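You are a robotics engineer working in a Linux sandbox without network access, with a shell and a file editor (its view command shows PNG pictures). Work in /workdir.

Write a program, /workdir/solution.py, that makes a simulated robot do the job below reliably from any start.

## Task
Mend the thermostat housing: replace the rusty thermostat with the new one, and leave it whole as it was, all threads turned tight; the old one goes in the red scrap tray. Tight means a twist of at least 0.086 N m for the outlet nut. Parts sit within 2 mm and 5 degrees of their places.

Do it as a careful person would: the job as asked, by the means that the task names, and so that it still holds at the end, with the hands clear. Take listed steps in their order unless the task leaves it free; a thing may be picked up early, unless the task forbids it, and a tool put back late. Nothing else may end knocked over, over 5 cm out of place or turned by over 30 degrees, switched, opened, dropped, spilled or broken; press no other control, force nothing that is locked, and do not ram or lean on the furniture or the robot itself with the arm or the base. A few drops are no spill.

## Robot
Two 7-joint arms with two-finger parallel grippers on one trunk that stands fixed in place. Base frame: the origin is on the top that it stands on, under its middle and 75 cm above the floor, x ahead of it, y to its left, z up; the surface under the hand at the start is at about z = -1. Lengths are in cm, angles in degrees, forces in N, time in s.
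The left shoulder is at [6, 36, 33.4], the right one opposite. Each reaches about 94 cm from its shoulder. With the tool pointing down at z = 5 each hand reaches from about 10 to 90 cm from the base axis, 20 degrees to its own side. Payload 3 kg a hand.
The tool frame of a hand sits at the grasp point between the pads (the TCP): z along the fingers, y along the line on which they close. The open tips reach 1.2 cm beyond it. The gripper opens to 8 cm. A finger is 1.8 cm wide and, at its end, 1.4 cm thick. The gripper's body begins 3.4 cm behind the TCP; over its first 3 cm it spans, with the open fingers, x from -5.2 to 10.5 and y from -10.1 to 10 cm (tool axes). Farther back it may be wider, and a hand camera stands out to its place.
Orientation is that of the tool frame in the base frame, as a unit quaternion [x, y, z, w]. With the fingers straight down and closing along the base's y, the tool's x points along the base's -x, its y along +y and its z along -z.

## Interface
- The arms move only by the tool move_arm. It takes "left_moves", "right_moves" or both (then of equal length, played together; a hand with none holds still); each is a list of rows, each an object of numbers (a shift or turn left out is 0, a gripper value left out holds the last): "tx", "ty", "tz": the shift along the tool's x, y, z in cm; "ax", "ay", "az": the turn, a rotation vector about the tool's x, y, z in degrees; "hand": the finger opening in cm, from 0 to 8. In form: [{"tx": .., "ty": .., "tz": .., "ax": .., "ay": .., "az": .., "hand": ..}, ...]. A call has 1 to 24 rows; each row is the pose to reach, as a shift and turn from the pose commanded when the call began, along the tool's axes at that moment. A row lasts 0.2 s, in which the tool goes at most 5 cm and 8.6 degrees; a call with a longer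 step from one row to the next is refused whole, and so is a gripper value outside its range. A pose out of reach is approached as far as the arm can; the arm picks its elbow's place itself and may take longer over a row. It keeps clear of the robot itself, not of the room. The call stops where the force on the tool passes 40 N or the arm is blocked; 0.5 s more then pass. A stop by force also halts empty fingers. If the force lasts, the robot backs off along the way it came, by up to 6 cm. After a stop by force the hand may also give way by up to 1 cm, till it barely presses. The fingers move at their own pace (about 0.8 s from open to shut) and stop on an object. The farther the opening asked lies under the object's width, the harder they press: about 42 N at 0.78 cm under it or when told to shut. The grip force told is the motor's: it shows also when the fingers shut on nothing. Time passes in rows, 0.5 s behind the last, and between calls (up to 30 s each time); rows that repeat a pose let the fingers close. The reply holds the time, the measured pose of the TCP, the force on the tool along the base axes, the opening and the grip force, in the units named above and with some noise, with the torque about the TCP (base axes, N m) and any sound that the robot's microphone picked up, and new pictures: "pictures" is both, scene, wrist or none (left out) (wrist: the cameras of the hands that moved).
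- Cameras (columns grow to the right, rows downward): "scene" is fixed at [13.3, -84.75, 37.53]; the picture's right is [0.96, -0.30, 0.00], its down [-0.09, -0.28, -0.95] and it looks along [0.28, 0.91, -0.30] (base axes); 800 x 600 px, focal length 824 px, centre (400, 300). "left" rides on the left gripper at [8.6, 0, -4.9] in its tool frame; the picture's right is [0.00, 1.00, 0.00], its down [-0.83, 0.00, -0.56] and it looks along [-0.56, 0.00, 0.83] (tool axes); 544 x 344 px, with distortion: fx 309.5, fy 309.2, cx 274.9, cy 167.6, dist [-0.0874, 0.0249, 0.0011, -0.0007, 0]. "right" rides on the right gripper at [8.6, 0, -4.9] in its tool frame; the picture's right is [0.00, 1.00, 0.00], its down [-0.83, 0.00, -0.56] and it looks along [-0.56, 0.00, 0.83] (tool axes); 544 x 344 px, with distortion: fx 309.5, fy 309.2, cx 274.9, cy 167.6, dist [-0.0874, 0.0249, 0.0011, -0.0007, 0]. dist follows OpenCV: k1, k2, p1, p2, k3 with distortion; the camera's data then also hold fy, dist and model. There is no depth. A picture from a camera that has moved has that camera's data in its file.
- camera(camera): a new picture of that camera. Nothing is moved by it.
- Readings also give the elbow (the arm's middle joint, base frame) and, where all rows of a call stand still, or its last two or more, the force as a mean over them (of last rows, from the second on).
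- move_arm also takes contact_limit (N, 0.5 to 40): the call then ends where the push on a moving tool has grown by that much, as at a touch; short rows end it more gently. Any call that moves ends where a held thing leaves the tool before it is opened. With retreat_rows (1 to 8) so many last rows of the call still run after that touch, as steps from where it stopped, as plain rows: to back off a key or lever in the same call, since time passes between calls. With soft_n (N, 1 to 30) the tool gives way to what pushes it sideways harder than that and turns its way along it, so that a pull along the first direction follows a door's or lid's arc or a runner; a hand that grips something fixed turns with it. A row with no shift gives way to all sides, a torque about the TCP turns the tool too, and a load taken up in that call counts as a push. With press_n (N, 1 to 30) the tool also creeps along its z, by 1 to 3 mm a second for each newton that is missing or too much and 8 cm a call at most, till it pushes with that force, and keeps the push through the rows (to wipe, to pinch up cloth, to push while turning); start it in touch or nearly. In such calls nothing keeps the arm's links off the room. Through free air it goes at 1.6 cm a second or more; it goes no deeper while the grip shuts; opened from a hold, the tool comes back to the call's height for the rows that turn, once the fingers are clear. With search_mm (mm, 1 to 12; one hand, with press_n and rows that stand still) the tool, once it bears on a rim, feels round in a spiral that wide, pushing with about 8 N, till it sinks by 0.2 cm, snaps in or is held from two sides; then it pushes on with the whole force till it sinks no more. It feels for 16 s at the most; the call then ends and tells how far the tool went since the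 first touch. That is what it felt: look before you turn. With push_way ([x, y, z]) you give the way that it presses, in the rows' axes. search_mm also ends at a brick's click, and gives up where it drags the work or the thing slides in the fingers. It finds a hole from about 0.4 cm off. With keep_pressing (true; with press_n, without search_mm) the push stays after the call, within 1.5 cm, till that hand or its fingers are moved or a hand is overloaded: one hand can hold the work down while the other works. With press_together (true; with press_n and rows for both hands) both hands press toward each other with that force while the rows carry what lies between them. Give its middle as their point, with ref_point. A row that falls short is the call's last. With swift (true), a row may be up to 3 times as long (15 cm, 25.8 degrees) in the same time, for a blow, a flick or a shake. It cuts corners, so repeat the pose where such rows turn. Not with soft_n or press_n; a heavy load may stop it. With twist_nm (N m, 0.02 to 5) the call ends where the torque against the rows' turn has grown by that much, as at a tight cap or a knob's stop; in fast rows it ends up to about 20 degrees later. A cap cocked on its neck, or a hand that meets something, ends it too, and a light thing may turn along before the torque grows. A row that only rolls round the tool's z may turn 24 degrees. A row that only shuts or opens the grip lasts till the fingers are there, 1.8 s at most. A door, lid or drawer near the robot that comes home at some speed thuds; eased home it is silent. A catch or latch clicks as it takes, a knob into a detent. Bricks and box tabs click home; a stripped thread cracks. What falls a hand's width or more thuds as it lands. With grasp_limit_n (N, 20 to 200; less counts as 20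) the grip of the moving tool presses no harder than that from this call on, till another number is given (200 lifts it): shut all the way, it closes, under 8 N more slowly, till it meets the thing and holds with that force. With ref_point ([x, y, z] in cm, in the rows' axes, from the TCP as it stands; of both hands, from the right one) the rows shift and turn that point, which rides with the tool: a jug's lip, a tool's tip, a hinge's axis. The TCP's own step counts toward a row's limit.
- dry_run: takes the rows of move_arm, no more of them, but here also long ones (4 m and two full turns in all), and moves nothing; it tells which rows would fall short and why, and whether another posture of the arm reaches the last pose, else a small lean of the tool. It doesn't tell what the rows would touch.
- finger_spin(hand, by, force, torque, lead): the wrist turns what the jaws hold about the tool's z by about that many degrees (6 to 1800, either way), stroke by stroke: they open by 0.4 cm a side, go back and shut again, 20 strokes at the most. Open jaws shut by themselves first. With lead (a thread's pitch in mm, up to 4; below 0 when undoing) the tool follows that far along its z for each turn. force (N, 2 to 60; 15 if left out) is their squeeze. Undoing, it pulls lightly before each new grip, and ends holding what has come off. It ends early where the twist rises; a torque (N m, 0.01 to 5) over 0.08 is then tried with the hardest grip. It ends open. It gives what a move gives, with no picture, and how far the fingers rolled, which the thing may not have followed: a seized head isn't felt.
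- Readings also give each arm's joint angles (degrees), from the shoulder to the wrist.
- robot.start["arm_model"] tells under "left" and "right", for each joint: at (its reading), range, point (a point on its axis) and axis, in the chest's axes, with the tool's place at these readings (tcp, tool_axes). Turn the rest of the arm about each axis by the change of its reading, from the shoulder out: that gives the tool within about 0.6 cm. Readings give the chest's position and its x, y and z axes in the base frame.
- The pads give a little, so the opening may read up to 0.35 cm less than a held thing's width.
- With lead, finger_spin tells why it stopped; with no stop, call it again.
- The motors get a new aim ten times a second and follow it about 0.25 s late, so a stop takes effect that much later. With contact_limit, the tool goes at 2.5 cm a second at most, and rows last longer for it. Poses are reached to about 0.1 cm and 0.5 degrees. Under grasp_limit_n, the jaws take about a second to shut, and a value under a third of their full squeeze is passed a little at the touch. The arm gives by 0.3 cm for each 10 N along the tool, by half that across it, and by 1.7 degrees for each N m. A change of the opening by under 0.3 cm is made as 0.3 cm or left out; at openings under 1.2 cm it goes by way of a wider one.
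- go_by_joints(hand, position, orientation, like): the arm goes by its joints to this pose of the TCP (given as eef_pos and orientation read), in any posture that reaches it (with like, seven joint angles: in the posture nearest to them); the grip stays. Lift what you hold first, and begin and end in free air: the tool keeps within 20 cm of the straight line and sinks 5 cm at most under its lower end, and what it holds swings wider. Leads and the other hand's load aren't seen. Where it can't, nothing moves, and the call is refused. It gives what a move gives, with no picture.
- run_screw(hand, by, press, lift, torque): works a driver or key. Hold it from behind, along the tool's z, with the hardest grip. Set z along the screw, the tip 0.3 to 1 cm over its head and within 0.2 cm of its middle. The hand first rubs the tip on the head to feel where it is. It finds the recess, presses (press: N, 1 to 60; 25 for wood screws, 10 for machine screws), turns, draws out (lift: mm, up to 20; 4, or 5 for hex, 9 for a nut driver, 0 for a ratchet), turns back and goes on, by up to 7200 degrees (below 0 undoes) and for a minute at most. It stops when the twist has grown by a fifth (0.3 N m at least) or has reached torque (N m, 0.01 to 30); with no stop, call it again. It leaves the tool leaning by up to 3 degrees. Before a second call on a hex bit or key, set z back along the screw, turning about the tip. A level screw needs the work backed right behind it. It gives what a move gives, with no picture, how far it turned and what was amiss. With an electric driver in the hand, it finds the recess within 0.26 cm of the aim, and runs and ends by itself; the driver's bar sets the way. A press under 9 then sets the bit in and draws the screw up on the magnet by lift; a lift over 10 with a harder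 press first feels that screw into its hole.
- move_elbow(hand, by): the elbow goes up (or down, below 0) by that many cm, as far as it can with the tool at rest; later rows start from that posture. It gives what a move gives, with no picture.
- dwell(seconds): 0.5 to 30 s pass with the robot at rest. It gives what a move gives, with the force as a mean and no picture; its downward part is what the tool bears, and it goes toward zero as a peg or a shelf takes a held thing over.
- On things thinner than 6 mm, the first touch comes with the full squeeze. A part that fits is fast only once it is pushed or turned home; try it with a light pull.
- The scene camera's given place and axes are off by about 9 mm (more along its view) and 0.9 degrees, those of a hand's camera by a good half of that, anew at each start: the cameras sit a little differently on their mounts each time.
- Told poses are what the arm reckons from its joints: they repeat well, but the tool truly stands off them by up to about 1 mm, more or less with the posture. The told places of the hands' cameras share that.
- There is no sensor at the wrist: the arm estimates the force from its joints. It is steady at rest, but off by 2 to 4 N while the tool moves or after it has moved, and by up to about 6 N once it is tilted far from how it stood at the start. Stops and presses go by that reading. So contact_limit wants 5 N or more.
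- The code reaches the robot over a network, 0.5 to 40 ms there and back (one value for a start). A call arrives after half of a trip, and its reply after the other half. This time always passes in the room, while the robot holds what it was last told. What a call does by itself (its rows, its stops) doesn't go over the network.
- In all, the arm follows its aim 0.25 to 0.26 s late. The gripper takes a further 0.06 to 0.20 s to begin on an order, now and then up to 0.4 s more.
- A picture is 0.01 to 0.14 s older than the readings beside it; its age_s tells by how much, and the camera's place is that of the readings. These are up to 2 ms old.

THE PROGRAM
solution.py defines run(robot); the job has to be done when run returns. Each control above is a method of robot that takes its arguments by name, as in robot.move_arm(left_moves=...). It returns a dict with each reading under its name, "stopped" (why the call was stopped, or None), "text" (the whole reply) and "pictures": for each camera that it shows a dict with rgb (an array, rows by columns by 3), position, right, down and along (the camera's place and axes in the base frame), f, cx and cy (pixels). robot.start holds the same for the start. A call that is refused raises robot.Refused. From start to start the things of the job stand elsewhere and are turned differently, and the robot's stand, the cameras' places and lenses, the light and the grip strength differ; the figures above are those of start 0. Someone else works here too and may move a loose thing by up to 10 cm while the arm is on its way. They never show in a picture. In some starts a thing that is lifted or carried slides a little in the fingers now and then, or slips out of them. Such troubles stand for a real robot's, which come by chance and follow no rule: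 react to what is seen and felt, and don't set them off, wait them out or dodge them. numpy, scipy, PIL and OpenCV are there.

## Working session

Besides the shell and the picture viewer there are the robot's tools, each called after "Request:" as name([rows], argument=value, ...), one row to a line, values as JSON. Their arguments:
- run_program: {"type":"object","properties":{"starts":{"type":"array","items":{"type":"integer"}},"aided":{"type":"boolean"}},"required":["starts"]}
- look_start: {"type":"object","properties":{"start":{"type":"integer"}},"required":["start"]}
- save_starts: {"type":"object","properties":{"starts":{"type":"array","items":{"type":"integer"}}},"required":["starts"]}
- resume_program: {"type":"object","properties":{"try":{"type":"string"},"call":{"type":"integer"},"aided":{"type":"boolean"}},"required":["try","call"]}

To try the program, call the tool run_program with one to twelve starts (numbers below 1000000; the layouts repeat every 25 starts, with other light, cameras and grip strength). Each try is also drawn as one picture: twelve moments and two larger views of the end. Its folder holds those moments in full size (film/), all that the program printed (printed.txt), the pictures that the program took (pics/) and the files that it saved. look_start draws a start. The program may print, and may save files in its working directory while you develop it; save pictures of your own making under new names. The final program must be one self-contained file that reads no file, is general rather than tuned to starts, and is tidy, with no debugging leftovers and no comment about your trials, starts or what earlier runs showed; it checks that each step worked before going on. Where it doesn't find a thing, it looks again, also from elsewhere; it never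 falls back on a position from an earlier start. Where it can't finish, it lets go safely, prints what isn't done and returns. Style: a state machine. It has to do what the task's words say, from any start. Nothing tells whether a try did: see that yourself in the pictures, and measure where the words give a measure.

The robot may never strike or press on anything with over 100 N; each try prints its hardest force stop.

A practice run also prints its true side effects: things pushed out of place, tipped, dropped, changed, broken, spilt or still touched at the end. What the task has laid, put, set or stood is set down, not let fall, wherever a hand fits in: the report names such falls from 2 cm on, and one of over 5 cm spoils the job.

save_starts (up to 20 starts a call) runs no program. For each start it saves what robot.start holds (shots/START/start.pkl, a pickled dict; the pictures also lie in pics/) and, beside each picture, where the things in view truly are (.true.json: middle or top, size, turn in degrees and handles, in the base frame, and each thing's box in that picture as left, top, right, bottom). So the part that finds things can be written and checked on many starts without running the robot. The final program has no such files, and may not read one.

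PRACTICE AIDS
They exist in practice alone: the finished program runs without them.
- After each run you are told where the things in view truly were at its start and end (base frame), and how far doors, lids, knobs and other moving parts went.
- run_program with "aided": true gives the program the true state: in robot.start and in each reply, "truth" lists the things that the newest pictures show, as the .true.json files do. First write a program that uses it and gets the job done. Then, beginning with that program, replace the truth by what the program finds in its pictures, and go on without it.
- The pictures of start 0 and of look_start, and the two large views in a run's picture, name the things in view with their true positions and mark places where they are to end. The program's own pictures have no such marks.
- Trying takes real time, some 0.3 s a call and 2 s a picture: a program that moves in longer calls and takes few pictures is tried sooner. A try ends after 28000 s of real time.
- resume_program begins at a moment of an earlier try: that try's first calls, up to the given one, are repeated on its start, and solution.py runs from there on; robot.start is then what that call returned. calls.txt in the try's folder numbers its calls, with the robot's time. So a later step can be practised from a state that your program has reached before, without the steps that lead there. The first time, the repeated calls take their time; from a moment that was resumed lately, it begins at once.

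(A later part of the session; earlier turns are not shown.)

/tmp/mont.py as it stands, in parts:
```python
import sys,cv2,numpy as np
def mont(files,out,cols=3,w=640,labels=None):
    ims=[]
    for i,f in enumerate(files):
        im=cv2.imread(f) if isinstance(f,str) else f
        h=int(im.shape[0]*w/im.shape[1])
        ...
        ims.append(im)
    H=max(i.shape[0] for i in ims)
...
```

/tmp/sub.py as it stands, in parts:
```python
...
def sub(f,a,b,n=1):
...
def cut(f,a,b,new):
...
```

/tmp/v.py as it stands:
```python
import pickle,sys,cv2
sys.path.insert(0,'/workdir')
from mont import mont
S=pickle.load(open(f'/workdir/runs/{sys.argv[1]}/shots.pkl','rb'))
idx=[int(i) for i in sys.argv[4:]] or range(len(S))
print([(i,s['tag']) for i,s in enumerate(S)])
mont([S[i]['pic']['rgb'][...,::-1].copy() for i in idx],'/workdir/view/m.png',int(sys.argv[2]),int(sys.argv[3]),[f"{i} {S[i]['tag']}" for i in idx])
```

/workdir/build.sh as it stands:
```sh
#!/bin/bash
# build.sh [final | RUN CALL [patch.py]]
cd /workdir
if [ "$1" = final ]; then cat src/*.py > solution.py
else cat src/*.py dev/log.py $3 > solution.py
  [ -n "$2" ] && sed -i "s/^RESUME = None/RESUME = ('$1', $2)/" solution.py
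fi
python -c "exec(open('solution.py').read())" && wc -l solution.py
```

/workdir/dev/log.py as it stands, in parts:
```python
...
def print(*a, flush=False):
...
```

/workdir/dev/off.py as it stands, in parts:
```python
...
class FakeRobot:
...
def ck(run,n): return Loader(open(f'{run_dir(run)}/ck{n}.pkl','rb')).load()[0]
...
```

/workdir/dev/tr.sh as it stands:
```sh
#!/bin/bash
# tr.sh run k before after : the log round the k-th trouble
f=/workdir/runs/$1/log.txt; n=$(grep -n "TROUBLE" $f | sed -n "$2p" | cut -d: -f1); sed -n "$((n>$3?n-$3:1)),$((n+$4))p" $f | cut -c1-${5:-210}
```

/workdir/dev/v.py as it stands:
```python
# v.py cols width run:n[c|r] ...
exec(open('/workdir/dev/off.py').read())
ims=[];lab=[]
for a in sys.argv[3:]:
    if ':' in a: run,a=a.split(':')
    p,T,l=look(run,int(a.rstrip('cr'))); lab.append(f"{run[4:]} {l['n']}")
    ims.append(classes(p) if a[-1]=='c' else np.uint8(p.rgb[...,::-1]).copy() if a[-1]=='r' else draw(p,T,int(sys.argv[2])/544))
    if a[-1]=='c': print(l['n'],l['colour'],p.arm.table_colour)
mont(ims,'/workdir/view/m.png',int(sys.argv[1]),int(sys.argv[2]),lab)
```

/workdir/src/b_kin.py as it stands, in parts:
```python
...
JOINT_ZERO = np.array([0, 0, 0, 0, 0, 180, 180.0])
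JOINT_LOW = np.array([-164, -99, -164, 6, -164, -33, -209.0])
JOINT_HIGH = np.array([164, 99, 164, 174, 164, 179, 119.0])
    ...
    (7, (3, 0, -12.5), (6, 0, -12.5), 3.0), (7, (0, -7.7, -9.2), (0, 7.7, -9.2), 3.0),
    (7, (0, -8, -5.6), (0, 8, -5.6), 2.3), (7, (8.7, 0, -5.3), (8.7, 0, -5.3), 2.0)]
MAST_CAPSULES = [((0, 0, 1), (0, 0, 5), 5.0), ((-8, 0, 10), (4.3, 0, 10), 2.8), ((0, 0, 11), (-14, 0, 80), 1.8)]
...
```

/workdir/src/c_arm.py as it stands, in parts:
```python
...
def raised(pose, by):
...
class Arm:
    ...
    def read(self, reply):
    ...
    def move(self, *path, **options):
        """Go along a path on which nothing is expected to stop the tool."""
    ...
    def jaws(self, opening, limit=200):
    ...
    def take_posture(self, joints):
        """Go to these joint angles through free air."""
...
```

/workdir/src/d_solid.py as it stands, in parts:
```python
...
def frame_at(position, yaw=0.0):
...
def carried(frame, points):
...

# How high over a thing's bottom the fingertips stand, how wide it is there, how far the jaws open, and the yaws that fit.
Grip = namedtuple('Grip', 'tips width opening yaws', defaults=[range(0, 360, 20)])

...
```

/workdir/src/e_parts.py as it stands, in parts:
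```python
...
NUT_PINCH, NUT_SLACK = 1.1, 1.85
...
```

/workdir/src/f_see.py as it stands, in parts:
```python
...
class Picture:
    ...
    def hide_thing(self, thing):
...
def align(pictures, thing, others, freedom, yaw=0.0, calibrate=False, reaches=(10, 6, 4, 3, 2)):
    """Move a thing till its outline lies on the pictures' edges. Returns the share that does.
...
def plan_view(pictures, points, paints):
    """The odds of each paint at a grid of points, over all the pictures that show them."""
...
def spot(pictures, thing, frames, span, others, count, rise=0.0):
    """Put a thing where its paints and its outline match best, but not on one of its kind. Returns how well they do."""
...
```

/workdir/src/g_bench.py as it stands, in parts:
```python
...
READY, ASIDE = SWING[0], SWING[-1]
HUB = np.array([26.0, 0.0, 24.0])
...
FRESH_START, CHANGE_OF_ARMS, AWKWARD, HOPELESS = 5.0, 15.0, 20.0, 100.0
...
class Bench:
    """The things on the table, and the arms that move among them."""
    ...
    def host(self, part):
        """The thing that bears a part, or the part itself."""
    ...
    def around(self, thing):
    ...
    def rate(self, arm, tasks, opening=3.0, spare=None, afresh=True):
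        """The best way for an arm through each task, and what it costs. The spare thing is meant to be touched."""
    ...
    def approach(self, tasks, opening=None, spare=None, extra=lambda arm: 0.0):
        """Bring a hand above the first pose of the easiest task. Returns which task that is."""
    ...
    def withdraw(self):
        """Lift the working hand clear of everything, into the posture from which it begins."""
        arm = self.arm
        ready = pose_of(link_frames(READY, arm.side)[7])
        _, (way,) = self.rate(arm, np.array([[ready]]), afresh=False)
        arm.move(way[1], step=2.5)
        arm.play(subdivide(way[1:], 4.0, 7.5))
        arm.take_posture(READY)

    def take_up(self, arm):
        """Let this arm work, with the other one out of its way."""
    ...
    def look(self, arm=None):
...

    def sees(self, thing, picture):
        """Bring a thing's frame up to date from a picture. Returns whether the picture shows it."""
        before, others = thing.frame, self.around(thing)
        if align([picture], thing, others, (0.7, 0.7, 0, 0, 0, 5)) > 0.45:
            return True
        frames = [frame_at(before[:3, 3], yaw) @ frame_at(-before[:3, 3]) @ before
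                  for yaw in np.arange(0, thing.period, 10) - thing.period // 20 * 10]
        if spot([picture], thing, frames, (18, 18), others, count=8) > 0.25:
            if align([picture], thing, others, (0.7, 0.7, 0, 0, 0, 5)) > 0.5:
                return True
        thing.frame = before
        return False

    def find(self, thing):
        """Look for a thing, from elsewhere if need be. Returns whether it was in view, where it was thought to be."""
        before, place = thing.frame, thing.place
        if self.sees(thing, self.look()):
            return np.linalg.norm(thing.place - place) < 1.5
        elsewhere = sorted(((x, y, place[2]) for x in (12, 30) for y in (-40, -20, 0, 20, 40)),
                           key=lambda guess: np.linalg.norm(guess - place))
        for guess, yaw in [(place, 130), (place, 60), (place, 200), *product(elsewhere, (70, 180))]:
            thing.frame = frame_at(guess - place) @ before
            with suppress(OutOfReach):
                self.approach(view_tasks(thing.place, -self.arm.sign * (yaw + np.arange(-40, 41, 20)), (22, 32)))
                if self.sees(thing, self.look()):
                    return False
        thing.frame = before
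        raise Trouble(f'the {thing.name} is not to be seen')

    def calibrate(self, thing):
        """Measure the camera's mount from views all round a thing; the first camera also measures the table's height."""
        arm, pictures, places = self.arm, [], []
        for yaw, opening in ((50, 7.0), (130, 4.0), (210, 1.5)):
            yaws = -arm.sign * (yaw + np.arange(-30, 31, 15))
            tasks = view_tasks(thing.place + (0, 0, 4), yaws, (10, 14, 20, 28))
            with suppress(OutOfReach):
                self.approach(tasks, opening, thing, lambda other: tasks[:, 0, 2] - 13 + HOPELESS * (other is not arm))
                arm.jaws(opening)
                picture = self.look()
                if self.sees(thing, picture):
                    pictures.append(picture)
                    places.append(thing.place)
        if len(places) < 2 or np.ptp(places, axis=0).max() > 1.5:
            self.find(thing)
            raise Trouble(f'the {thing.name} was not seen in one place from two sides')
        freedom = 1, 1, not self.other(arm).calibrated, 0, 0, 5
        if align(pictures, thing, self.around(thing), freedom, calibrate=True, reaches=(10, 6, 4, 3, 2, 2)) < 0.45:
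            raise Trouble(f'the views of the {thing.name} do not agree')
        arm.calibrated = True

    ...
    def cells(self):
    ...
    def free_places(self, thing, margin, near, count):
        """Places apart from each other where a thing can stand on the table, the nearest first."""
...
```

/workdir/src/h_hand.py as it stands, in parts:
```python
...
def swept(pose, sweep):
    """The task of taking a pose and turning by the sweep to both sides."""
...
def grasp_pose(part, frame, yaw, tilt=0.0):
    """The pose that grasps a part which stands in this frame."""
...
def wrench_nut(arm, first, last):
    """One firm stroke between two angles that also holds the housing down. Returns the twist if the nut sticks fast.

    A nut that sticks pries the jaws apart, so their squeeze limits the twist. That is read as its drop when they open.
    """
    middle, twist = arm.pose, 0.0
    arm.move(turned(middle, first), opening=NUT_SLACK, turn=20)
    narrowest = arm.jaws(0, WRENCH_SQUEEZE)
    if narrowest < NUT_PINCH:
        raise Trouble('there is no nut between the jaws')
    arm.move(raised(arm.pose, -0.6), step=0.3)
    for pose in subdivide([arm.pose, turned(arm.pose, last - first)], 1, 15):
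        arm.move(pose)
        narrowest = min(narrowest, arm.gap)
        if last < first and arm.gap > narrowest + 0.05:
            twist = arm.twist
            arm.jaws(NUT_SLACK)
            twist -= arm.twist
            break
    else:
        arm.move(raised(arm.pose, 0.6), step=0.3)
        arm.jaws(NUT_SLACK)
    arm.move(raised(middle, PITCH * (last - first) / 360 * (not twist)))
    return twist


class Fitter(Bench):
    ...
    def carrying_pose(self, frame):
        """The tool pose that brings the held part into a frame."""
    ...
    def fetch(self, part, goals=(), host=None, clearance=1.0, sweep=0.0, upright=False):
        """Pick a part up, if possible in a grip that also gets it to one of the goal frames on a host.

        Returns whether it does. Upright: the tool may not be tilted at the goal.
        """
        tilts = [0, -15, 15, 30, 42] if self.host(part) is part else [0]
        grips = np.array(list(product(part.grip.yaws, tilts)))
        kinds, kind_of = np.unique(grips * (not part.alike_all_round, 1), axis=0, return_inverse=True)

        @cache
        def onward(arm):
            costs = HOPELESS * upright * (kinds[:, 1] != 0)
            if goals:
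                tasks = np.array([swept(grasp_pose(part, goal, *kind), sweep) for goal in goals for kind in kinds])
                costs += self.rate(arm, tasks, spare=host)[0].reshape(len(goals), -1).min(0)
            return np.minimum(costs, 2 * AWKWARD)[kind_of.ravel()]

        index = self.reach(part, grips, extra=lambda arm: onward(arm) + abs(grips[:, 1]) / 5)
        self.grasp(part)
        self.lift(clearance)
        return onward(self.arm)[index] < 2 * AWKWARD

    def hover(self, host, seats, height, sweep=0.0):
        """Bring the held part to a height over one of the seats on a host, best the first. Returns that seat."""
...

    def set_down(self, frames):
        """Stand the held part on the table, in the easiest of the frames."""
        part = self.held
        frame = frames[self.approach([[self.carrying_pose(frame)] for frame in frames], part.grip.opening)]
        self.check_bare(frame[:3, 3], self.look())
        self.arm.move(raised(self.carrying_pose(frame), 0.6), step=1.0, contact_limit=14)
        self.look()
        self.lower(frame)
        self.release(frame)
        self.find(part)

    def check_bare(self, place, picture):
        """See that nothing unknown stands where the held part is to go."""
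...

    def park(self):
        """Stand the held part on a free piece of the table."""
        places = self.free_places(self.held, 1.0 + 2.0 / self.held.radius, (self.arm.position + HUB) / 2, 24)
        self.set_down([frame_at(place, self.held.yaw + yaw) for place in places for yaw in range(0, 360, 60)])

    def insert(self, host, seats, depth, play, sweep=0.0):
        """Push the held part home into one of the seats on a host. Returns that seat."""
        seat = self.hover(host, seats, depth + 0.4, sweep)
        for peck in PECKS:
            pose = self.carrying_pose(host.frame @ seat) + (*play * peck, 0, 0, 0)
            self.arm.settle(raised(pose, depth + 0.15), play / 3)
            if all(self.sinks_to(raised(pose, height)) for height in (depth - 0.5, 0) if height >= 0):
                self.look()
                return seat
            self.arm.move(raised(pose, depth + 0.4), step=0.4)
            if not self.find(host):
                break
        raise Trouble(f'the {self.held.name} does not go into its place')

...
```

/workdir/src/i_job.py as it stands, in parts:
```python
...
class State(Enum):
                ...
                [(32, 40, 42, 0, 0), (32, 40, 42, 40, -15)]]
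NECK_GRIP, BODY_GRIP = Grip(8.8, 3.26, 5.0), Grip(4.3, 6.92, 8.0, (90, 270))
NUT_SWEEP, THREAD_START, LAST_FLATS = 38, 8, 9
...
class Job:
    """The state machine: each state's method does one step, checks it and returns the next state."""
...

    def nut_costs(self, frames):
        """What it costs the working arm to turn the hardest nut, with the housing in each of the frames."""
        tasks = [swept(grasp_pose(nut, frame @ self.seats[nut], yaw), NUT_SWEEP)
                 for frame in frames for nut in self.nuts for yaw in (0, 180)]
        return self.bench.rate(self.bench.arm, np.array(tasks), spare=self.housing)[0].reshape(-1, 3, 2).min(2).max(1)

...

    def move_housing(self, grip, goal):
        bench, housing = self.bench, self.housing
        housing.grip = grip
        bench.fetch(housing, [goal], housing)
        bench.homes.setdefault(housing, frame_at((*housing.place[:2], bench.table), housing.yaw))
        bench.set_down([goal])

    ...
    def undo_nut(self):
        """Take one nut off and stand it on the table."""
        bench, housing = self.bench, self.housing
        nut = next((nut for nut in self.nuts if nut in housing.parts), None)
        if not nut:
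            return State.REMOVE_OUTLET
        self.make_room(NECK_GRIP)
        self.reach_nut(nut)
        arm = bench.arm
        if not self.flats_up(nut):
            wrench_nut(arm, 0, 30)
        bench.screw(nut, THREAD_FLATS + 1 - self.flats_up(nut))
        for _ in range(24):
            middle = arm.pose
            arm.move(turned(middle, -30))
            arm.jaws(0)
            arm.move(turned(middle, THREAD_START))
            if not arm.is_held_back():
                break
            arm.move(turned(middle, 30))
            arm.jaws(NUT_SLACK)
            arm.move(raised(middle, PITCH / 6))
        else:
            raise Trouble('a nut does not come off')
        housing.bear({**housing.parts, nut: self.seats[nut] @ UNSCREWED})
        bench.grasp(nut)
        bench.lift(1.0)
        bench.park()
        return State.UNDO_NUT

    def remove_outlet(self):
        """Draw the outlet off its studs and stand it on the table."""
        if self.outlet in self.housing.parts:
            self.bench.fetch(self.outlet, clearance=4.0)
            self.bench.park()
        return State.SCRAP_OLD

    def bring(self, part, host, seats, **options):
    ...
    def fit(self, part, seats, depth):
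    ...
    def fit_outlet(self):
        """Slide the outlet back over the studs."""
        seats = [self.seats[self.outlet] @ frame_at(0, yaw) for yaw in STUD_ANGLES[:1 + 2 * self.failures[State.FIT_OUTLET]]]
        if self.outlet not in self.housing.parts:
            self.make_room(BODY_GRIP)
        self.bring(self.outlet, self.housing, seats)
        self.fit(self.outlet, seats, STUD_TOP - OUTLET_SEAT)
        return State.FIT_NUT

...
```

View /workdir/view/m.png

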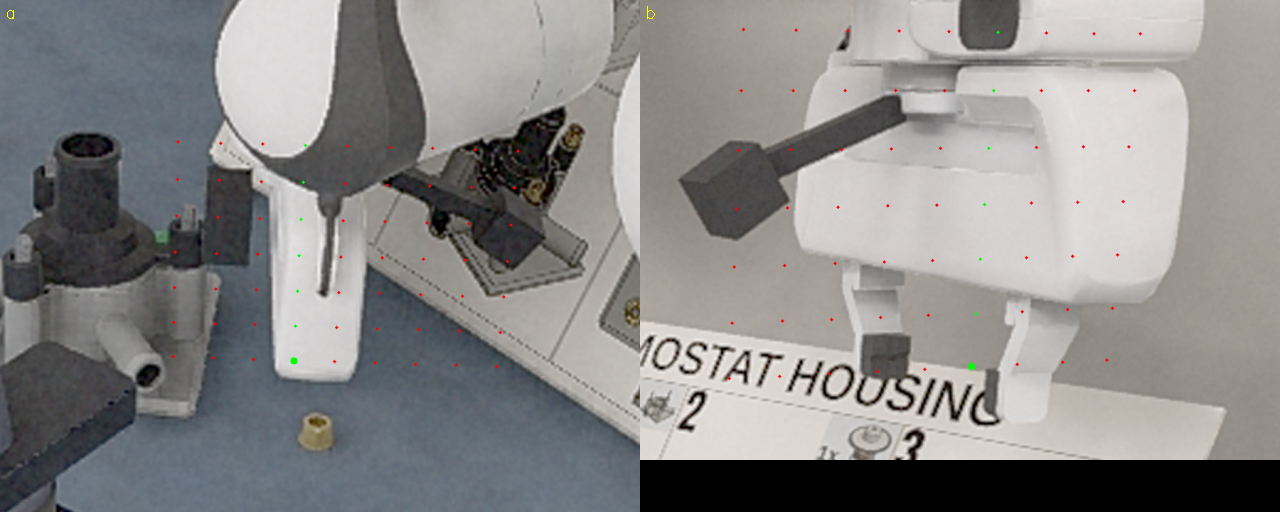

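```bash
cd /workdir && dev/tr.sh 028_start23 1 14 22 180; for s in 8 18 23; do grep -E " sits |SLID" runs/028_start$s/log.txt | cut -c1-170; done;  grep "wrench_nut -60" runs/028_start18/log.txt | cut -c1-120 | head -12
```

```text
 252    548   check_hold outlet 0.93 gap 3.25 fit [0.04 0.04 4.75] [0.2 0.4 0.1] hold [0.02 0.   4.81] SLID err [-0.09  0.03  0.01] -0.4 tilt 1
 254    553   check_hold outlet 0.86 gap 3.25 fit [-0.01  0.    4.76] [-0.2 -0.3 -0.2] hold [0.04 0.04 4.75]  err [-0.12 -0.02  0.02] -0.4 tilt 1
 255    555   go [-0.03  0.04  0.2 ] F [ 0.8  0.5 -0.3] 3.25
 259    558   sees outlet True 0.9 [12.95  1.04 -1.01] 89.8 err [-0.05  0.09 -0.01] -0.2 tilt 0
 259    558  scrap_old ========= cpu 21
 262    562   approach right [ 24.84  12.85   9.79 149.91   0.  ] cost r4 r245 r1 l126 l151 q [ 36.  23.  31. 132. -22.  31. -65.]
 263    562   sees housing True 0.82 [24.8  12.9  -1.01] -150.05 err [-0.06 -0.02 -0.01] -0.1 tilt 0
 265    563   sees housing True 0.88 [24.8  12.87 -1.01] -150.06 err [-0.07 -0.05 -0.01] -0.1 tilt 0
 266    564   settle [-0.07  0.   -0.02] [-0.21 -0.24] F [-0.6  0.8 -0.3]
 268    566   settle [-0.04  0.   -0.02] [-0.21 -0.24] F [-1.6  1.3 -0.7]
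 270    567   grasp rusty thermostat 1.98 42.4 [-0.12  0.    4.34] F [-1.5  1.  -0.5]
 272    569   check_hold rusty thermostat 0.91 gap 1.98 fit [ 0.02 -0.02  4.3 ] [-0.  -0.4 -0.2] hold [-0.12  0.    4.34] SLID err [-0.13  0.07  0.01] 0.2 tilt 0
 275    574   approach right [ 29.97  -8.98  12.59 149.73   0.22] cost r6 r19 q [  18.   -7.   33.  163.    9.   23. -107.]
 276    574   check_hold rusty thermostat 0.89 gap 1.98 fit [ 0.01 -0.04  4.29] [ 0.   0.3 -0.1] hold [ 0.02 -0.02  4.3 ]  err [-0.02  0.01  0.03] 0.2 tilt 1
 276    574   TROUBLE in scrap_old something stands where the rusty thermostat was to go
SCRAP_OLD: something stands where the rusty thermostat was to go
 276    574  recover ========= cpu 23
 279    579   approach right [ 29.97   1.02   7.29 149.73   0.22] cost r5 r18 q [ 25.  16.  28. 147. -24.  20. -75.]
 280    579   check_hold rusty thermostat 0.89 gap 1.98 fit [ 0.03 -0.02  4.25] [-0.   0.3 -0. ] hold [ 0.02 -0.02  4.3 ]  err [-0.08  0.07  0.05] 0.0 tilt 0
 282    581   check_hold rusty thermostat 0.92 gap 1.98 fit [ 0.05 -0.02  4.26] [ 0.1  0.7 -0.1] hold [ 0.02 -0.02  4.3 ]  err [-0.09  0.02 -0.02] 0.0 tilt 0
 283    583   go [-0.08 -0.05  0.18] F [0.1 1.7 2.9] 1.98
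 287    586   sees rusty thermostat True 0.99 [29.93  0.93 -1.01] 149.41 err [-0.07  0.03 -0.03] 0.4 tilt 0
 287    586  scrap_old ========= cpu 25
 290    593   approach right [ 29.93   0.93   9.79 109.41  30.  ] cost r0 r18 r1 l1 l7 q [ 42.  19.  22. 132. -33.  58. -20.]
 291    593   sees rusty thermostat True 1.0 [29.98  0.97 -1.01] 149.54 err [-0.02  0.07 -0.03] -0.5 tilt 0
 293    595   sees rusty thermostat True 0.97 [29.97  0.93 -1.01] 149.56 err [-0.03  0.03 -0.03] -0.4 tilt 0
 296    597   settle [-0.01  0.03  0.09] [-0.21  0.08] F [-2.6  0.8  0. ]
 298    599   settle [-0.02  0.    0.08] [-0.21  0.08] F [-1.8  0.9  0.3]
 300    600   grasp rusty thermostat 1.98 43.5 [-2.38  0.    4.08] F [-1.9  1.1  0.4]
 302    602   check_hold rusty thermostat 0.92 gap 1.98 fit [-2.4  -0.03  4.09] [-0.1 -0.6 -0.1] hold [-2.38  0.    4.08]  err [-0.06  0.08  0.03] -0.4 tilt 0
 305    607   approach right [  5.39 -13.35  10.71  86.39  30.08] cost r20 r35 q [ 56. -10.  36. 166.  10.  53.  -4.]
 306    607   check_hold rusty thermostat 0.94 gap 1.98 fit [-2.31 -0.04  4.08] [-0.1  0.3 -0.2] hold [-2.38  0.    4.08]  err [-0.05  0.03  0.01] -0.4 tilt 0
 306    607   sees scrap tray True 0.99 [  3.3  -13.81  -1.01] 6.59 err [ 0.   -0.01 -0.01] 89.6 tilt 0
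 308    609   check_hold rusty thermostat 0.89 gap 1.98 fit [-2.35 -0.01  4.05] [-0.  -0.3 -0. ] hold [-2.38  0.    4.08]  err [-0.01 -0.   -0.01] -0.3 tilt 0
 308    609   sees scrap tray True 0.83 [  3.3  -13.78  -1.01] 6.59 err [-0.    0.02 -0.01] 89.6 tilt 0
 309    612   go [-0.09  0.08  0.12] F [-0.4  3.3 -0.9] 1.98
 313    615    sees scrap tray True 1.0 [  3.28 -13.82  -1.01] 6.58 err [-0.02 -0.02 -0.01] 89.6 tilt 0
 224    509   check_hold nut 0.97 gap 1.23 fit [-0.1   0.    1.63] [ 0. -0.  0.] hold [-0.1   0.    1.49] SLID err [ 0.11  0.01 -0.13] 0.6 tilt 0
 301    596   check_hold rusty thermostat 0.94 gap 1.98 fit [-0.03  0.01  4.33] [0.1 1.4 0.2] hold [-0.03  0.    4.36] SLID err [-0.13 -0.03 -0.03] -0.4 tilt 0
 322    614   sits rusty thermostat True 0.99 [-0.05  0.06  0.08] 1.83 err [-0.01  0.07 -0.04] -0.0 tilt 0
 355    652   check_hold new thermostat 0.76 gap 1.98 fit [1.23 0.   4.31] [-0.1 -0.9 -0. ] hold [1.23 0.   4.42] SLID err [0.06 0.03 0.12] -0.3 tilt 0
 393    689   sits new thermostat True 0.72 [-0.02  0.   -0.03] 0.39 err [ 0.06 -0.01 -0.04] -0.1 tilt 0
 422    721   sits outlet True 0.9 [-0.   -0.01  0.  ] 0.13 err [ 0.09  0.03 -0.02] -0.0 tilt 0
 650   1010   sits nut True 0.93 [-0.   -0.   -0.01] 0.0 err [ 0.07 -0.01 -0.07] -3.3 tilt 0
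 818   1241   sits nut True 0.9 [-0.    0.    0.01] 0.0 err [ 0.04  0.07 -0.07] 9.8 tilt 0
 960   1450   sits nut True 0.95 [ 0.    0.   -0.01] 0.0 err [ 0.08  0.03 -0.07] 7.3 tilt 0
  46     65   check_hold housing 0.88 gap 3.23 fit [-0.02  0.01  9.9 ] [-0.  -0.2 -0.1] hold [ 0.02 -0.    9.99] SLID err [ 0.01  0.04 -0.02] 0.1 tilt 0
 266    565   check_hold rusty thermostat 0.89 gap 1.99 fit [-0.02 -0.    4.21] [-0.1 -0.6 -0.1] hold [-0.17  0.    4.29] SLID err [-0.08 -0.   -0.01] 0.5 tilt 0
 272    575   check_hold rusty thermostat 0.93 gap 1.99 fit [ 0.12 -0.01  4.28] [0.  1.4 0. ] hold [-0.02 -0.    4.21] SLID err [-0.05 -0.01 -0.03] 0.3 tilt 1
 302    613   sits rusty thermostat True 0.99 [ 0.09 -0.04  0.03] 1.34 err [-0.12  0.06 -0.04] 0.1 tilt 0
 319    629   check_hold new thermostat 0.85 gap 2.0 fit [ 0.06 -0.03  4.19] [ 0.1  0.6 -0.1] hold [-0.03  0.    4.25] SLID err [-0.06 -0.   -0.06] 0.3 tilt 0
 329    638   sits new thermostat True 0.89 [ 0.06 -0.09 -0.01] 0.02 err [-0.08  0.13 -0.04] 0.2 tilt 0
 358    669   sits outlet True 0.86 [ 0.02 -0.01 -0.02] 0.12 err [-0.09 -0.04 -0.02] -0.5 tilt 0
 502    886   sits nut True 0.93 [0. 0. 0.] 0.0 err [-0.08  0.   -0.07] 5.4 tilt 0
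 651   1097   sits nut True 0.93 [-0.    0.   -0.01] 0.0 err [-0.05 -0.04 -0.07] 1.0 tilt 0
 801   1305   sits nut True 0.93 [-0.    0.   -0.04] 0.0 err [-0.12 -0.04 -0.07] 2.0 tilt 0
 252    548   check_hold outlet 0.93 gap 3.25 fit [0.04 0.04 4.75] [0.2 0.4 0.1] hold [0.02 0.   4.81] SLID err [-0.09  0.03  0.01] -0.4 tilt 1
 272    569   check_hold rusty thermostat 0.91 gap 1.98 fit [ 0.02 -0.02  4.3 ] [-0.  -0.4 -0.2] hold [-0.12  0.    4.34] SLID err [-0.13  0.07  0.01] 0.2 tilt 0
 313    615   sits rusty thermostat True 0.98 [-0.03 -0.09  0.07] 0.57 err [-0.04  0.11 -0.03] -0.4 tilt 0
 366    677   check_hold new thermostat 0.82 gap 1.95 fit [0.3  0.01 4.31] [0.1 3.5 0.1] hold [ 0.03 -0.    4.35] SLID err [-0.17  0.03 -0.03] 0.3 tilt 4
 370    681   sits new thermostat True 0.89 [ 0.04 -0.02  0.03] 0.22 err [-0.18  0.02 -0.03] -0.0 tilt 0
 406    724   sits outlet True 0.86 [ 0.01 -0.01 -0.04] 0.17 err [-0.1   0.07 -0.01] -0.4 tilt 0
 563    943   sits nut True 0.93 [ 0.  0. -0.] 0.0 err [-0.03  0.07 -0.06] 6.3 tilt 0
 582    962   check_hold nut 1.0 gap 1.22 fit [-0.08  0.    1.72] [0. 0. 0.] hold [-0.08 -0.    1.57] SLID err [-0.13  0.04 -0.01] -0.7 tilt 1
 713   1151   sits nut True 0.88 [ 0.    0.   -0.05] 0.0 err [-0.07  0.11 -0.06] 2.7 tilt 0
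 863   1374   sits nut True 1.0 [-0.    0.   -0.02] 0.0 err [-0.05  0.08 -0.06] 2.2 tilt 0
 413    793   wrench_nut -60 0.0 err [-0.19  0.15  0.  ] -29.9 tilt 0 hyaw [-101.0]
 424    805   wrench_nut -60 0.0 err [-0.07 -0.09 -0.05] -29.9 tilt 0 hyaw [-100.0]
 435    816   wrench_nut -60 0.0 err [-0.01 -0.1  -0.04] -29.6 tilt 0 hyaw [-100.0]
 446    828   wrench_nut -60 0.0 err [-0.05 -0.1  -0.06] -29.9 tilt 0 hyaw [-100.0]
 457    840   wrench_nut -60 0.0 err [-0.07 -0.03 -0.08] -29.8 tilt 0 hyaw [-100.0]
 468    853   wrench_nut -60 0.0 err [-0.08 -0.03 -0.03] -29.8 tilt 0 hyaw [-100.0]
 479    864   wrench_nut -60 0.0 err [-0.06 -0.02 -0.01] -29.8 tilt 0 hyaw [-100.0]
 490    876   wrench_nut -60 0.0 err [-0.07  0.01 -0.02] -29.6 tilt 0 hyaw [-100.0]
 499    884   wrench_nut -60 0.22 err [-0.18  0.05 -0.05] 6.0 tilt 0 hyaw [-101.0]
 562   1008   wrench_nut -60 0.0 err [-0.12 -0.31  0.1 ] 29.4 tilt 0 hyaw [-102.0]
 573   1020   wrench_nut -60 0.0 err [-0.16 -0.2   0.06] 29.6 tilt 0 hyaw [-102.0]
 584   1032   wrench_nut -60 0.0 err [-0.14 -0.29  0.06] 29.7 tilt 0 hyaw [-102.0]
```

```bash
cd /workdir && python dev/v.py 2 544 028_start23:276r 276c
```

```text
276 [-0.14  0.1   4.22] [-0.14  0.1   4.22]
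```

View /workdir/view/m.png

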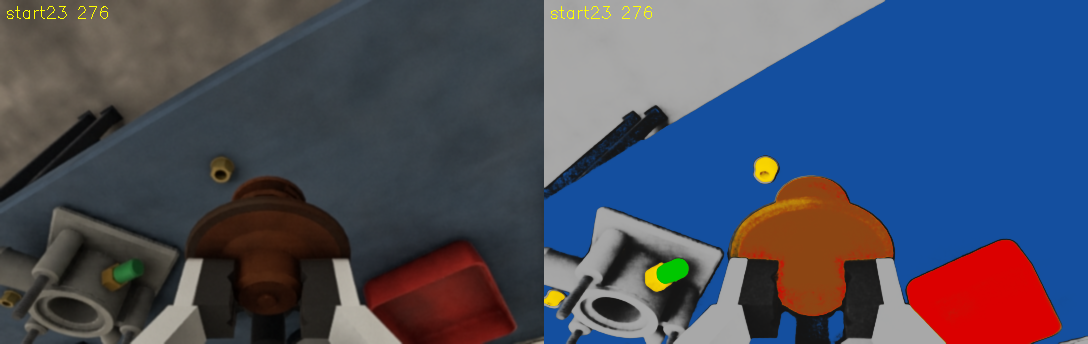

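```bash
cd /workdir && grep -E "sees nut|spot nut" runs/028_start23/log.txt | cut -c1-100 | head -12; cat > /tmp/e1.py <<'EOF'
exec(open('/tmp/sub.py').read())
K,D,G,H,J,L='src/b_kin.py','src/d_solid.py','src/g_bench.py','src/h_hand.py','src/i_job.py','dev/log.py'
sub(K,"JOINT_LOW = np.array([-164, -99, -164, 6, -164, -33, -209.0])","# The sixth joint is kept above zero, where the wrist would flip over.\nJOINT_LOW = np.array([-164, -99, -164, 6, -164, 0, -209.0])")
sub(K,"(7, (8.7, 0, -5.3), (8.7, 0, -5.3), 2.0)]","(7, (8.7, 0, -5.3), (8.7, 0, -5.3), 2.0),\n    (7, (-4, -1.2, -5.9), (-4, 1.2, -5.9), 1.9), (7, (-3.6, 0, -9), (-3.6, 0, -9), 2.4)]")
sub(D,"""# How high over a thing's bottom the fingertips stand, how wide it is there, how far the jaws open, and the yaws that fit.
Grip = namedtuple('Grip', 'tips width opening yaws', defaults=[range(0, 360, 20)])""","""# How high over a thing's bottom the fingertips stand, its width there, the jaws' opening, and the angles that fit.
Grip = namedtuple('Grip', 'tips width opening yaws tilts', defaults=[range(0, 360, 20), (0, -15, 15, 30, 42)])""")
sub(H,"""        tilts = [0, -15, 15, 30, 42] if self.host(part) is part else [0]
        grips = np.array(list(product(part.grip.yaws, tilts)))
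""","""        grips = np.array(list(product(part.grip.yaws, part.grip.tilts if self.host(part) is part else [0])))
""")
sub(J,"Grip(4.3, 6.92, 8.0, (90, 270))","Grip(4.3, 6.92, 8.0, (0, 180), (0,))")
sub(H,"    arm.move(raised(arm.pose, -0.6), step=0.3)","    arm.move(raised(arm.pose, -0.55), step=0.07)")
sub(H,"        arm.move(raised(arm.pose, 0.6), step=0.3)\n        arm.jaws(NUT_SLACK)","        arm.move(raised(arm.pose, 0.4), step=0.2)\n        arm.jaws(NUT_SLACK)")
cut(G,"    def sees(self, thing, picture):","    def find(self, thing):",'''    def sees(self, thing, picture):
        """Bring a thing's frame up to date from a picture. Returns whether the picture shows it."""
        before, others = thing.frame, self.around(thing)
        rise = 0.0 if picture.arm.calibrated else 1.0
        seen = align([picture], thing, others, (0.7, 0.7, rise, 0, 0, 5)) > 0.45
        if not seen:
            frames = [frame_at(before[:3, 3], yaw) @ frame_at(-before[:3, 3]) @ before
                      for yaw in np.arange(0, thing.period, 10) - thing.period // 20 * 10]
            seen = (spot([picture], thing, frames, (18, 18), others, 8, rise) > 0.25
                    and align([picture], thing, others, (0.7, 0.7, rise, 0, 0, 5)) > 0.5)
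        thing.frame = frame_at((0, 0, before[2, 3] - thing.place[2])) @ thing.frame if seen else before
        return seen

''')
sub(G,"calibrate=True, reaches=(10, 6, 4, 3, 2, 2))","calibrate=True, reaches=(16, 10, 6, 4, 3, 2, 2))")
sub(G,"""        arm.take_posture(READY)

    def take_up""","""        with suppress(self.robot.Refused):
            arm.take_posture(READY)

    def take_up""")
cut(J,"    def nut_costs(self, frames):","    def move_housing(",'''    def nut_costs(self, frames, change):
        """What it costs to turn the hardest nut with the housing in each of the frames, at a price for changing arms."""
        bench = self.bench
        tasks = np.array([swept(grasp_pose(nut, frame @ self.seats[nut], yaw), NUT_SWEEP)
                          for frame in frames for nut in self.nuts for yaw in (0, 180)])
        costs = [bench.rate(arm, tasks, spare=self.housing)[0] + change * (arm is not bench.arm) for arm in bench.arms]
        return np.reshape(costs, (2, len(frames), 3, 2)).min(3).max(2).min(0)

    def make_room(self, grip, bearable):
        """Where the hands have too little room to turn the nuts, stand the housing in the open."""
        bench, housing = self.bench, self.housing
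        here = self.nut_costs([housing.frame], 0)[0]
        if here > bearable:
            places = bench.free_places(housing, 0.0, (housing.place + HUB) / 2, 24)
            moves = list(product(places, (0, -25, 25, -50, 50)))
            frames = [frame_at(place, housing.yaw + turn) for place, turn in moves]
            effort = [np.linalg.norm(place - housing.place) / 8 + abs(turn) / 40 for place, turn in moves]
            costs = self.nut_costs(frames, 2) + effort
            if costs.min() < here - 2:
                self.move_housing(grip, frames[costs.argmin()])

''')
sub(J,"self.make_room(NECK_GRIP)","self.make_room(NECK_GRIP, AWKWARD / 2)")
sub(J,"self.make_room(BODY_GRIP)","self.make_room(BODY_GRIP, 1.5 * AWKWARD)")
cut(H,"    def set_down(self, frames):","        self.check_bare(",'''    def set_down(self, frames, extra=0.0):
        """Stand the held part on the table, in the easiest of the frames."""
        part, tasks = self.held, [[self.carrying_pose(frame)] for frame in frames]
        frame = frames[self.approach(tasks, part.grip.opening, extra=lambda arm: extra)]
''')
cut(H,"    def park(self):","    def insert(",'''    def park(self, takers=()):
        """Stand the held part on a free piece of the table, if possible where these arms can take it from above."""
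        part, yaws = self.held, range(0, 360, 60)
        near = HUB if takers else (self.arm.position + HUB) / 2
        frames = [frame_at(place, part.yaw + yaw)
                  for place in self.free_places(part, 1.0 + 2.0 / part.radius, near, 24) for yaw in yaws]
        tasks = np.array([[grasp_pose(part, frame, 0)] for frame in frames])
        costs = [self.rate(arm, tasks)[0].reshape(-1, len(yaws)).min(1).repeat(len(yaws)) for arm in takers]
        self.set_down(frames, np.minimum(costs, 2 * AWKWARD).sum(0))

''')
sub(J,"""                return
            self.bench.park()
""","""                return
            self.bench.park(self.bench.arms)
""")
EOF
python /tmp/e1.py && ./build.sh && cat > /tmp/c.py <<'EOF'
exec(open('/workdir/dev/off.py').read())
for run,ns in (('028_start10',(23,28,33)),('028_start15',(23,28,34)),('028_start17',(23,28,33)),('028_start5',(23,28,33))):
    P=[look(run,n) for n in ns]; arm=P[0][0].arm; T=P[0][1]; h=T[0]
    for dz in (0,0.5,-0.5):
        b=Bench(FakeRobot(),T); f0=h.frame; m0=arm.mount; h.frame=frame_at((0,0,dz))@f0; S=[]
        for p,_,l in P: p.arm=arm; S.append(bool(b.sees(h,p)))
        sh=align([p[0] for p in P],h,T[1:],(1,1,1,0,0,5),calibrate=True,reaches=(16,10,6,4,3,2,2))
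        t=[t for t in l['truth'] if 'housing' in t['name']][0]
        print(run,dz,S,round(sh,2),carried(h.frame,np.array((-.63,-.43,4.2)))-t['centre'],arm.mount[:3],np.degrees(arm.mount[3:]))
        h.frame=f0; arm.mount=m0
EOF
export OMP_NUM_THREADS=1 OPENBLAS_NUM_THREADS=1; python /tmp/c.py; cat /tmp/t5.py
```

```text
 117    225   sees nut True 0.98 [20.91 -3.09 -1.01] 37.1 err [ 0.01  0.01 -0.06] 1.1 tilt 0
 177    378   sees nut True 0.94 [27.93 -4.01 -1.01] 158.25 err [-0.07  0.09 -0.06] 3.2 tilt 0
 234    529   sees nut True 0.96 [26.07 25.11 -1.01] -82.37 err [-0.13  0.01 -0.06] -0.4 tilt 0
 413    732   sees nut True 1.0 [20.89 -3.06 -1.01] 36.99 err [-0.01  0.04 -0.06] 1.0 tilt 0
 415    735   sees nut True 0.91 [20.91 -3.05 -1.01] 37.1 err [ 0.01  0.05 -0.06] 1.1 tilt 0
 567    946   sees nut True 0.97 [28.   -4.   -1.01] 157.87 err [ 0.    0.1  -0.06] 2.9 tilt 0
 569    948   sees nut True 1.0 [27.95 -3.99 -1.01] 157.69 err [-0.05  0.11 -0.06] 2.7 tilt 0
 717   1157   sees nut True 1.0 [26.05 25.16 -1.01] -82.32 err [-0.15  0.06 -0.06] -0.3 tilt 0
 719   1159   sees nut True 0.95 [26.09 25.09 -1.01] -82.32 err [-0.11 -0.01 -0.06] -0.3 tilt 0
1639 solution.py
028_start10 0 [True, True, True] 0.82 [-0.04  0.03  0.03] [ 0.52  0.67 -0.46] [0.18 0.2  0.39]
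028_start10 0.5 [True, True, True] 0.82 [-0.04  0.03  0.03] [ 0.52  0.67 -0.46] [0.18 0.2  0.39]
028_start10 -0.5 [True, True, True] 0.83 [-0.04  0.03  0.03] [ 0.52  0.67 -0.46] [0.18 0.2  0.38]
028_start15 0 [True, True, True] 0.87 [-0.01  0.03  0.04] [ 0.36 -0.35  0.33] [-0.21  0.41  0.07]
028_start15 0.5 [True, True, True] 0.87 [-0.01  0.03  0.04] [ 0.36 -0.35  0.33] [-0.21  0.42  0.07]
028_start15 -0.5 [True, True, True] 0.87 [-0.01  0.03  0.04] [ 0.36 -0.35  0.33] [-0.21  0.41  0.07]
028_start17 0 [True, True, True] 0.89 [-0.02  0.07  0.05] [-0.15  0.05  0.63] [ 0.13 -0.04  0.03]
028_start17 0.5 [True, True, True] 0.89 [-0.02  0.07  0.05] [-0.15  0.05  0.63] [ 0.13 -0.04  0.03]
028_start17 -0.5 [True, True, True] 0.89 [-0.02  0.07  0.05] [-0.15  0.05  0.63] [ 0.13 -0.05  0.03]
028_start5 0 [True, True, True] 0.89 [ 0.   -0.05  0.04] [-0.43 -0.17  0.28] [ 0.34  0.51 -0.49]
028_start5 0.5 [True, True, True] 0.89 [ 0.   -0.05  0.04] [-0.43 -0.17  0.28] [ 0.34  0.51 -0.49]
028_start5 -0.5 [True, True, True] 0.89 [ 0.   -0.05  0.04] [-0.43 -0.18  0.28] [ 0.34  0.51 -0.49]
exec(open('/workdir/dev/off.py').read())
np.set_printoptions(precision=0)
L=json.load(open('/workdir/dev/layouts.json'))
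X={'13':(-10,3.3,180),'23':(-12.8,-8.8,174),'57':(-10.8,4.2,178)}
for k,v in L.items():
    J=Job(FakeRobot()); b=J.bench; b.table=-.6; z=-.6
    J.housing.frame=frame_at((*v['c'],z),v['yaw']+90); J.new.frame=frame_at((*v['new'],z))
    t=v['tray'] or {'22':[15,15,-90],'24':[20,25,-90]}[k]; J.tray.frame=frame_at((*t[:2],z),t[2])
    if v['leaf']: l=v['leaf']; J.leaflet.frame=frame_at((*(l[:2]-9.65*heading(l[2]+90)),z),l[2]+90)
    else: J.leaflet.frame=frame_at((*X[k][:2],z),X[k][2])
    o=f'{k:3s} nuts '+' '.join(f'{J.nut_costs(a,[J.housing.frame])[0]:4.0f}' for a in b.arms)
    J.housing.bear({})
    for name,frames,host in (('new',[J.new.frame],J.new),('tray',[J.tray.frame@frame_at((x,0,.4)) for x in (0,-2.5,2.5)],J.tray),('h',[J.housing.frame@J.seats[J.old]],J.housing)):
        o+=' | '+name
        for a in b.arms:
            tilts=(0,) if name=='h' else (0,-15,15,30,42)
            c=b.rate(a,np.array([[grasp_pose(J.new,f,y,t)] for t in tilts for f in frames for y in range(0,360,20)]),3.6,host)[0].reshape(len(tilts),-1).min(1)
            o+=' '+a.side[0]+' '.join(f'{x:2.0f}' if x<100 else ' -' for x in c)
    print(o)
```

```bash
cd /workdir && cat > /tmp/c.py <<'EOF'
exec(open('/workdir/dev/off.py').read())
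J=ck('028_start23',259); b=J.bench; p,T,l=look('028_start23',276)
for t in T: p.hide_thing(t)
p.clear=cv2.erode(p.clear,np.ones((15,15))); cells=b.cells()
taken=(plan_view([p],cells,['table'])[0]<0.05)&b.bare
print(cells[taken&(np.linalg.norm(cells-(30,-9,-1),axis=2)<6)][:,:2].tolist())
EOF
export OMP_NUM_THREADS=1 OPENBLAS_NUM_THREADS=1; python /tmp/c.py; sed -i "s/' '.join(f'{J.nut_costs(a,\[J.housing.frame\])\[0\]:4.0f}' for a in b.arms)/f'{J.nut_costs([J.housing.frame],0)[0]:4.0f}'/" /tmp/t5.py; python /tmp/t5.py
```

```text
[[34.0, -12.0], [34.0, -11.0], [34.0, -10.0], [34.0, -9.0], [34.0, -8.0], [34.0, -7.0], [34.0, -6.0], [34.0, -5.0], [35.0, -11.0], [35.0, -10.0], [35.0, -9.0]]
0   nuts   12 | new l15  2  6  5  3 r -  -  -  -  4 | tray l28 11  3  2  2 r 2  2  1  2  2 | h l 1 r 7
1   nuts    8 | new l 1  2  2  2  3 r -  6  5  2  3 | tray l -  -  - 20  3 r 2  2  3  3  3 | h l 1 r -
2   nuts    7 | new l -  6 15 13  4 r -  -  -  -  8 | tray l -  4  2  2  2 r 1  2  1  2  2 | h l 1 r -
3   nuts  133 | new l 5  2  3  2  2 r19  2  5  3  2 | tray l -  -  - 17  3 r - 14 14 13  3 | h l - r 5
4   nuts  124 | new l -  - 13  9  8 r -  -  - 12  3 | tray l28  4  2  2  4 r 2  2  1  2  4 | h l 2 r -
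5   nuts   10 | new l -  4  8  4  3 r - 32 30 18  6 | tray l -  -  -  5  3 r - 21 12  5  3 | h l - r 1
6   nuts  165 | new l 1  2  1  2  3 r16  3  1  2  3 | tray l - 28 24 11  3 r10  3  3  2  2 | h l - r -
57  nuts   16 | new l -  -  -  -  - r - 20 16 16  - | tray l - 11  8  4  7 r -  -  - 22 17 | h l - r 1
8   nuts   15 | new l19 11 18 13  9 r -  -  -  -  - | tray l -  -  -  3  2 r 1  2  2  2  2 | h l 1 r 2
9   nuts    3 | new l - 21  - 20 19 r -  -  -  -  - | tray l -  6  4  2  2 r 1  2  1  2  2 | h l 1 r -
10  nuts  158 | new l14  5  5  3  2 r22  5  7  3  2 | tray l -  -  -  - 11 r -  -  -  - 11 | h l - r 6
11  nuts    7 | new l - 15  9  6 16 r -  -  -  - 28 | tray l -  -  -  2  2 r 1  2  2  2  2 | h l 1 r -
37  nuts  156 | new l19  8  9  6  4 r - 18 18  7  4 | tray l -  -  -  -  4 r -  -  -  -  7 | h l - r11
13  nuts   17 | new l -  -  -  - 32 r - 19 15 17 22 | tray l17  3  3  2  3 r - 29 24 11  5 | h l - r 1
38  nuts  139 | new l 1  2  1  2  2 r20  3  2  2  2 | tray l -  4  3  2  2 r 1  2  1  2  2 | h l 4 r -
14  nuts  137 | new l 1  2  1  2  2 r 7  2  1  2  2 | tray l -  -  - 12  2 r 5  2  4  3  3 | h l 1 r -
15  nuts  152 | new l -  -  -  -  - r -  -  -  - 10 | tray l12  2  1  2  2 r 1  2  1  1  2 | h l 7 r -
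16  nuts   12 | new l - 12 23 21 14 r -  -  -  -  - | tray l14  2  1  2  2 r 1  2  1  2  2 | h l 1 r -
17  nuts  130 | new l11  6 11  7  5 r -  -  -  - 16 | tray l -  -  - 12  2 r 6  2  4  3  3 | h l - r 3
18  nuts  153 | new l18  2  1  2  2 r 1  2  1  2  2 | tray l -  -  - 12  3 r 2  2  2  2  3 | h l 6 r -
19  nuts   15 | new l 1  2  1  1  2 r14  2  1  2  2 | tray l -  -  -  9  3 r - 12  9  8  3 | h l - r 1
20  nuts   10 | new l 2  2  2  4  3 r -  -  - 12  8 | tray l -  -  -  4  2 r 1  2  2  2  2 | h l 1 r 4
21  nuts    3 | new l - 13 10 14 17 r -  -  - 28 21 | tray l -  -  -  3  2 r 1  2  2  2  2 | h l 1 r13
22  nuts   20 | new l -  -  -  - 17 r -  -  -  - 16 | tray l - 23 24  4  2 r 2  2  2  2  2 | h l 1 r -
23  nuts  134 | new l -  -  -  - 30 r -  -  - 20 10 | tray l -  9  6  8  8 r -  -  - 23 35 | h l - r 4
24  nuts    5 | new l16  8 18 12  8 r -  -  -  - 23 | tray l -  -  - 22  3 r 6  2  3  3  3 | h l 1 r 2
```

```bash
cd /workdir && cat > dev/p2.py <<'EOF'
def _exp(job):
    b = job.bench
    job.k = getattr(job, 'k', 0) + 1
    if job.k > 4: return State.DONE
    b.fetch(job.new, clearance=4.0)
    if job.k % 2 == 0:
        b.hover(job.housing, [frame_at((0, 0, 11.5), y) for y in range(0, 360, 20)], 0.5)
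    b.park(b.arms)
    return State.UNDO_NUT
Job.undo_nut = _exp
EOF
./build.sh "" "" dev/p2.py
```

```text
1649 solution.py
```

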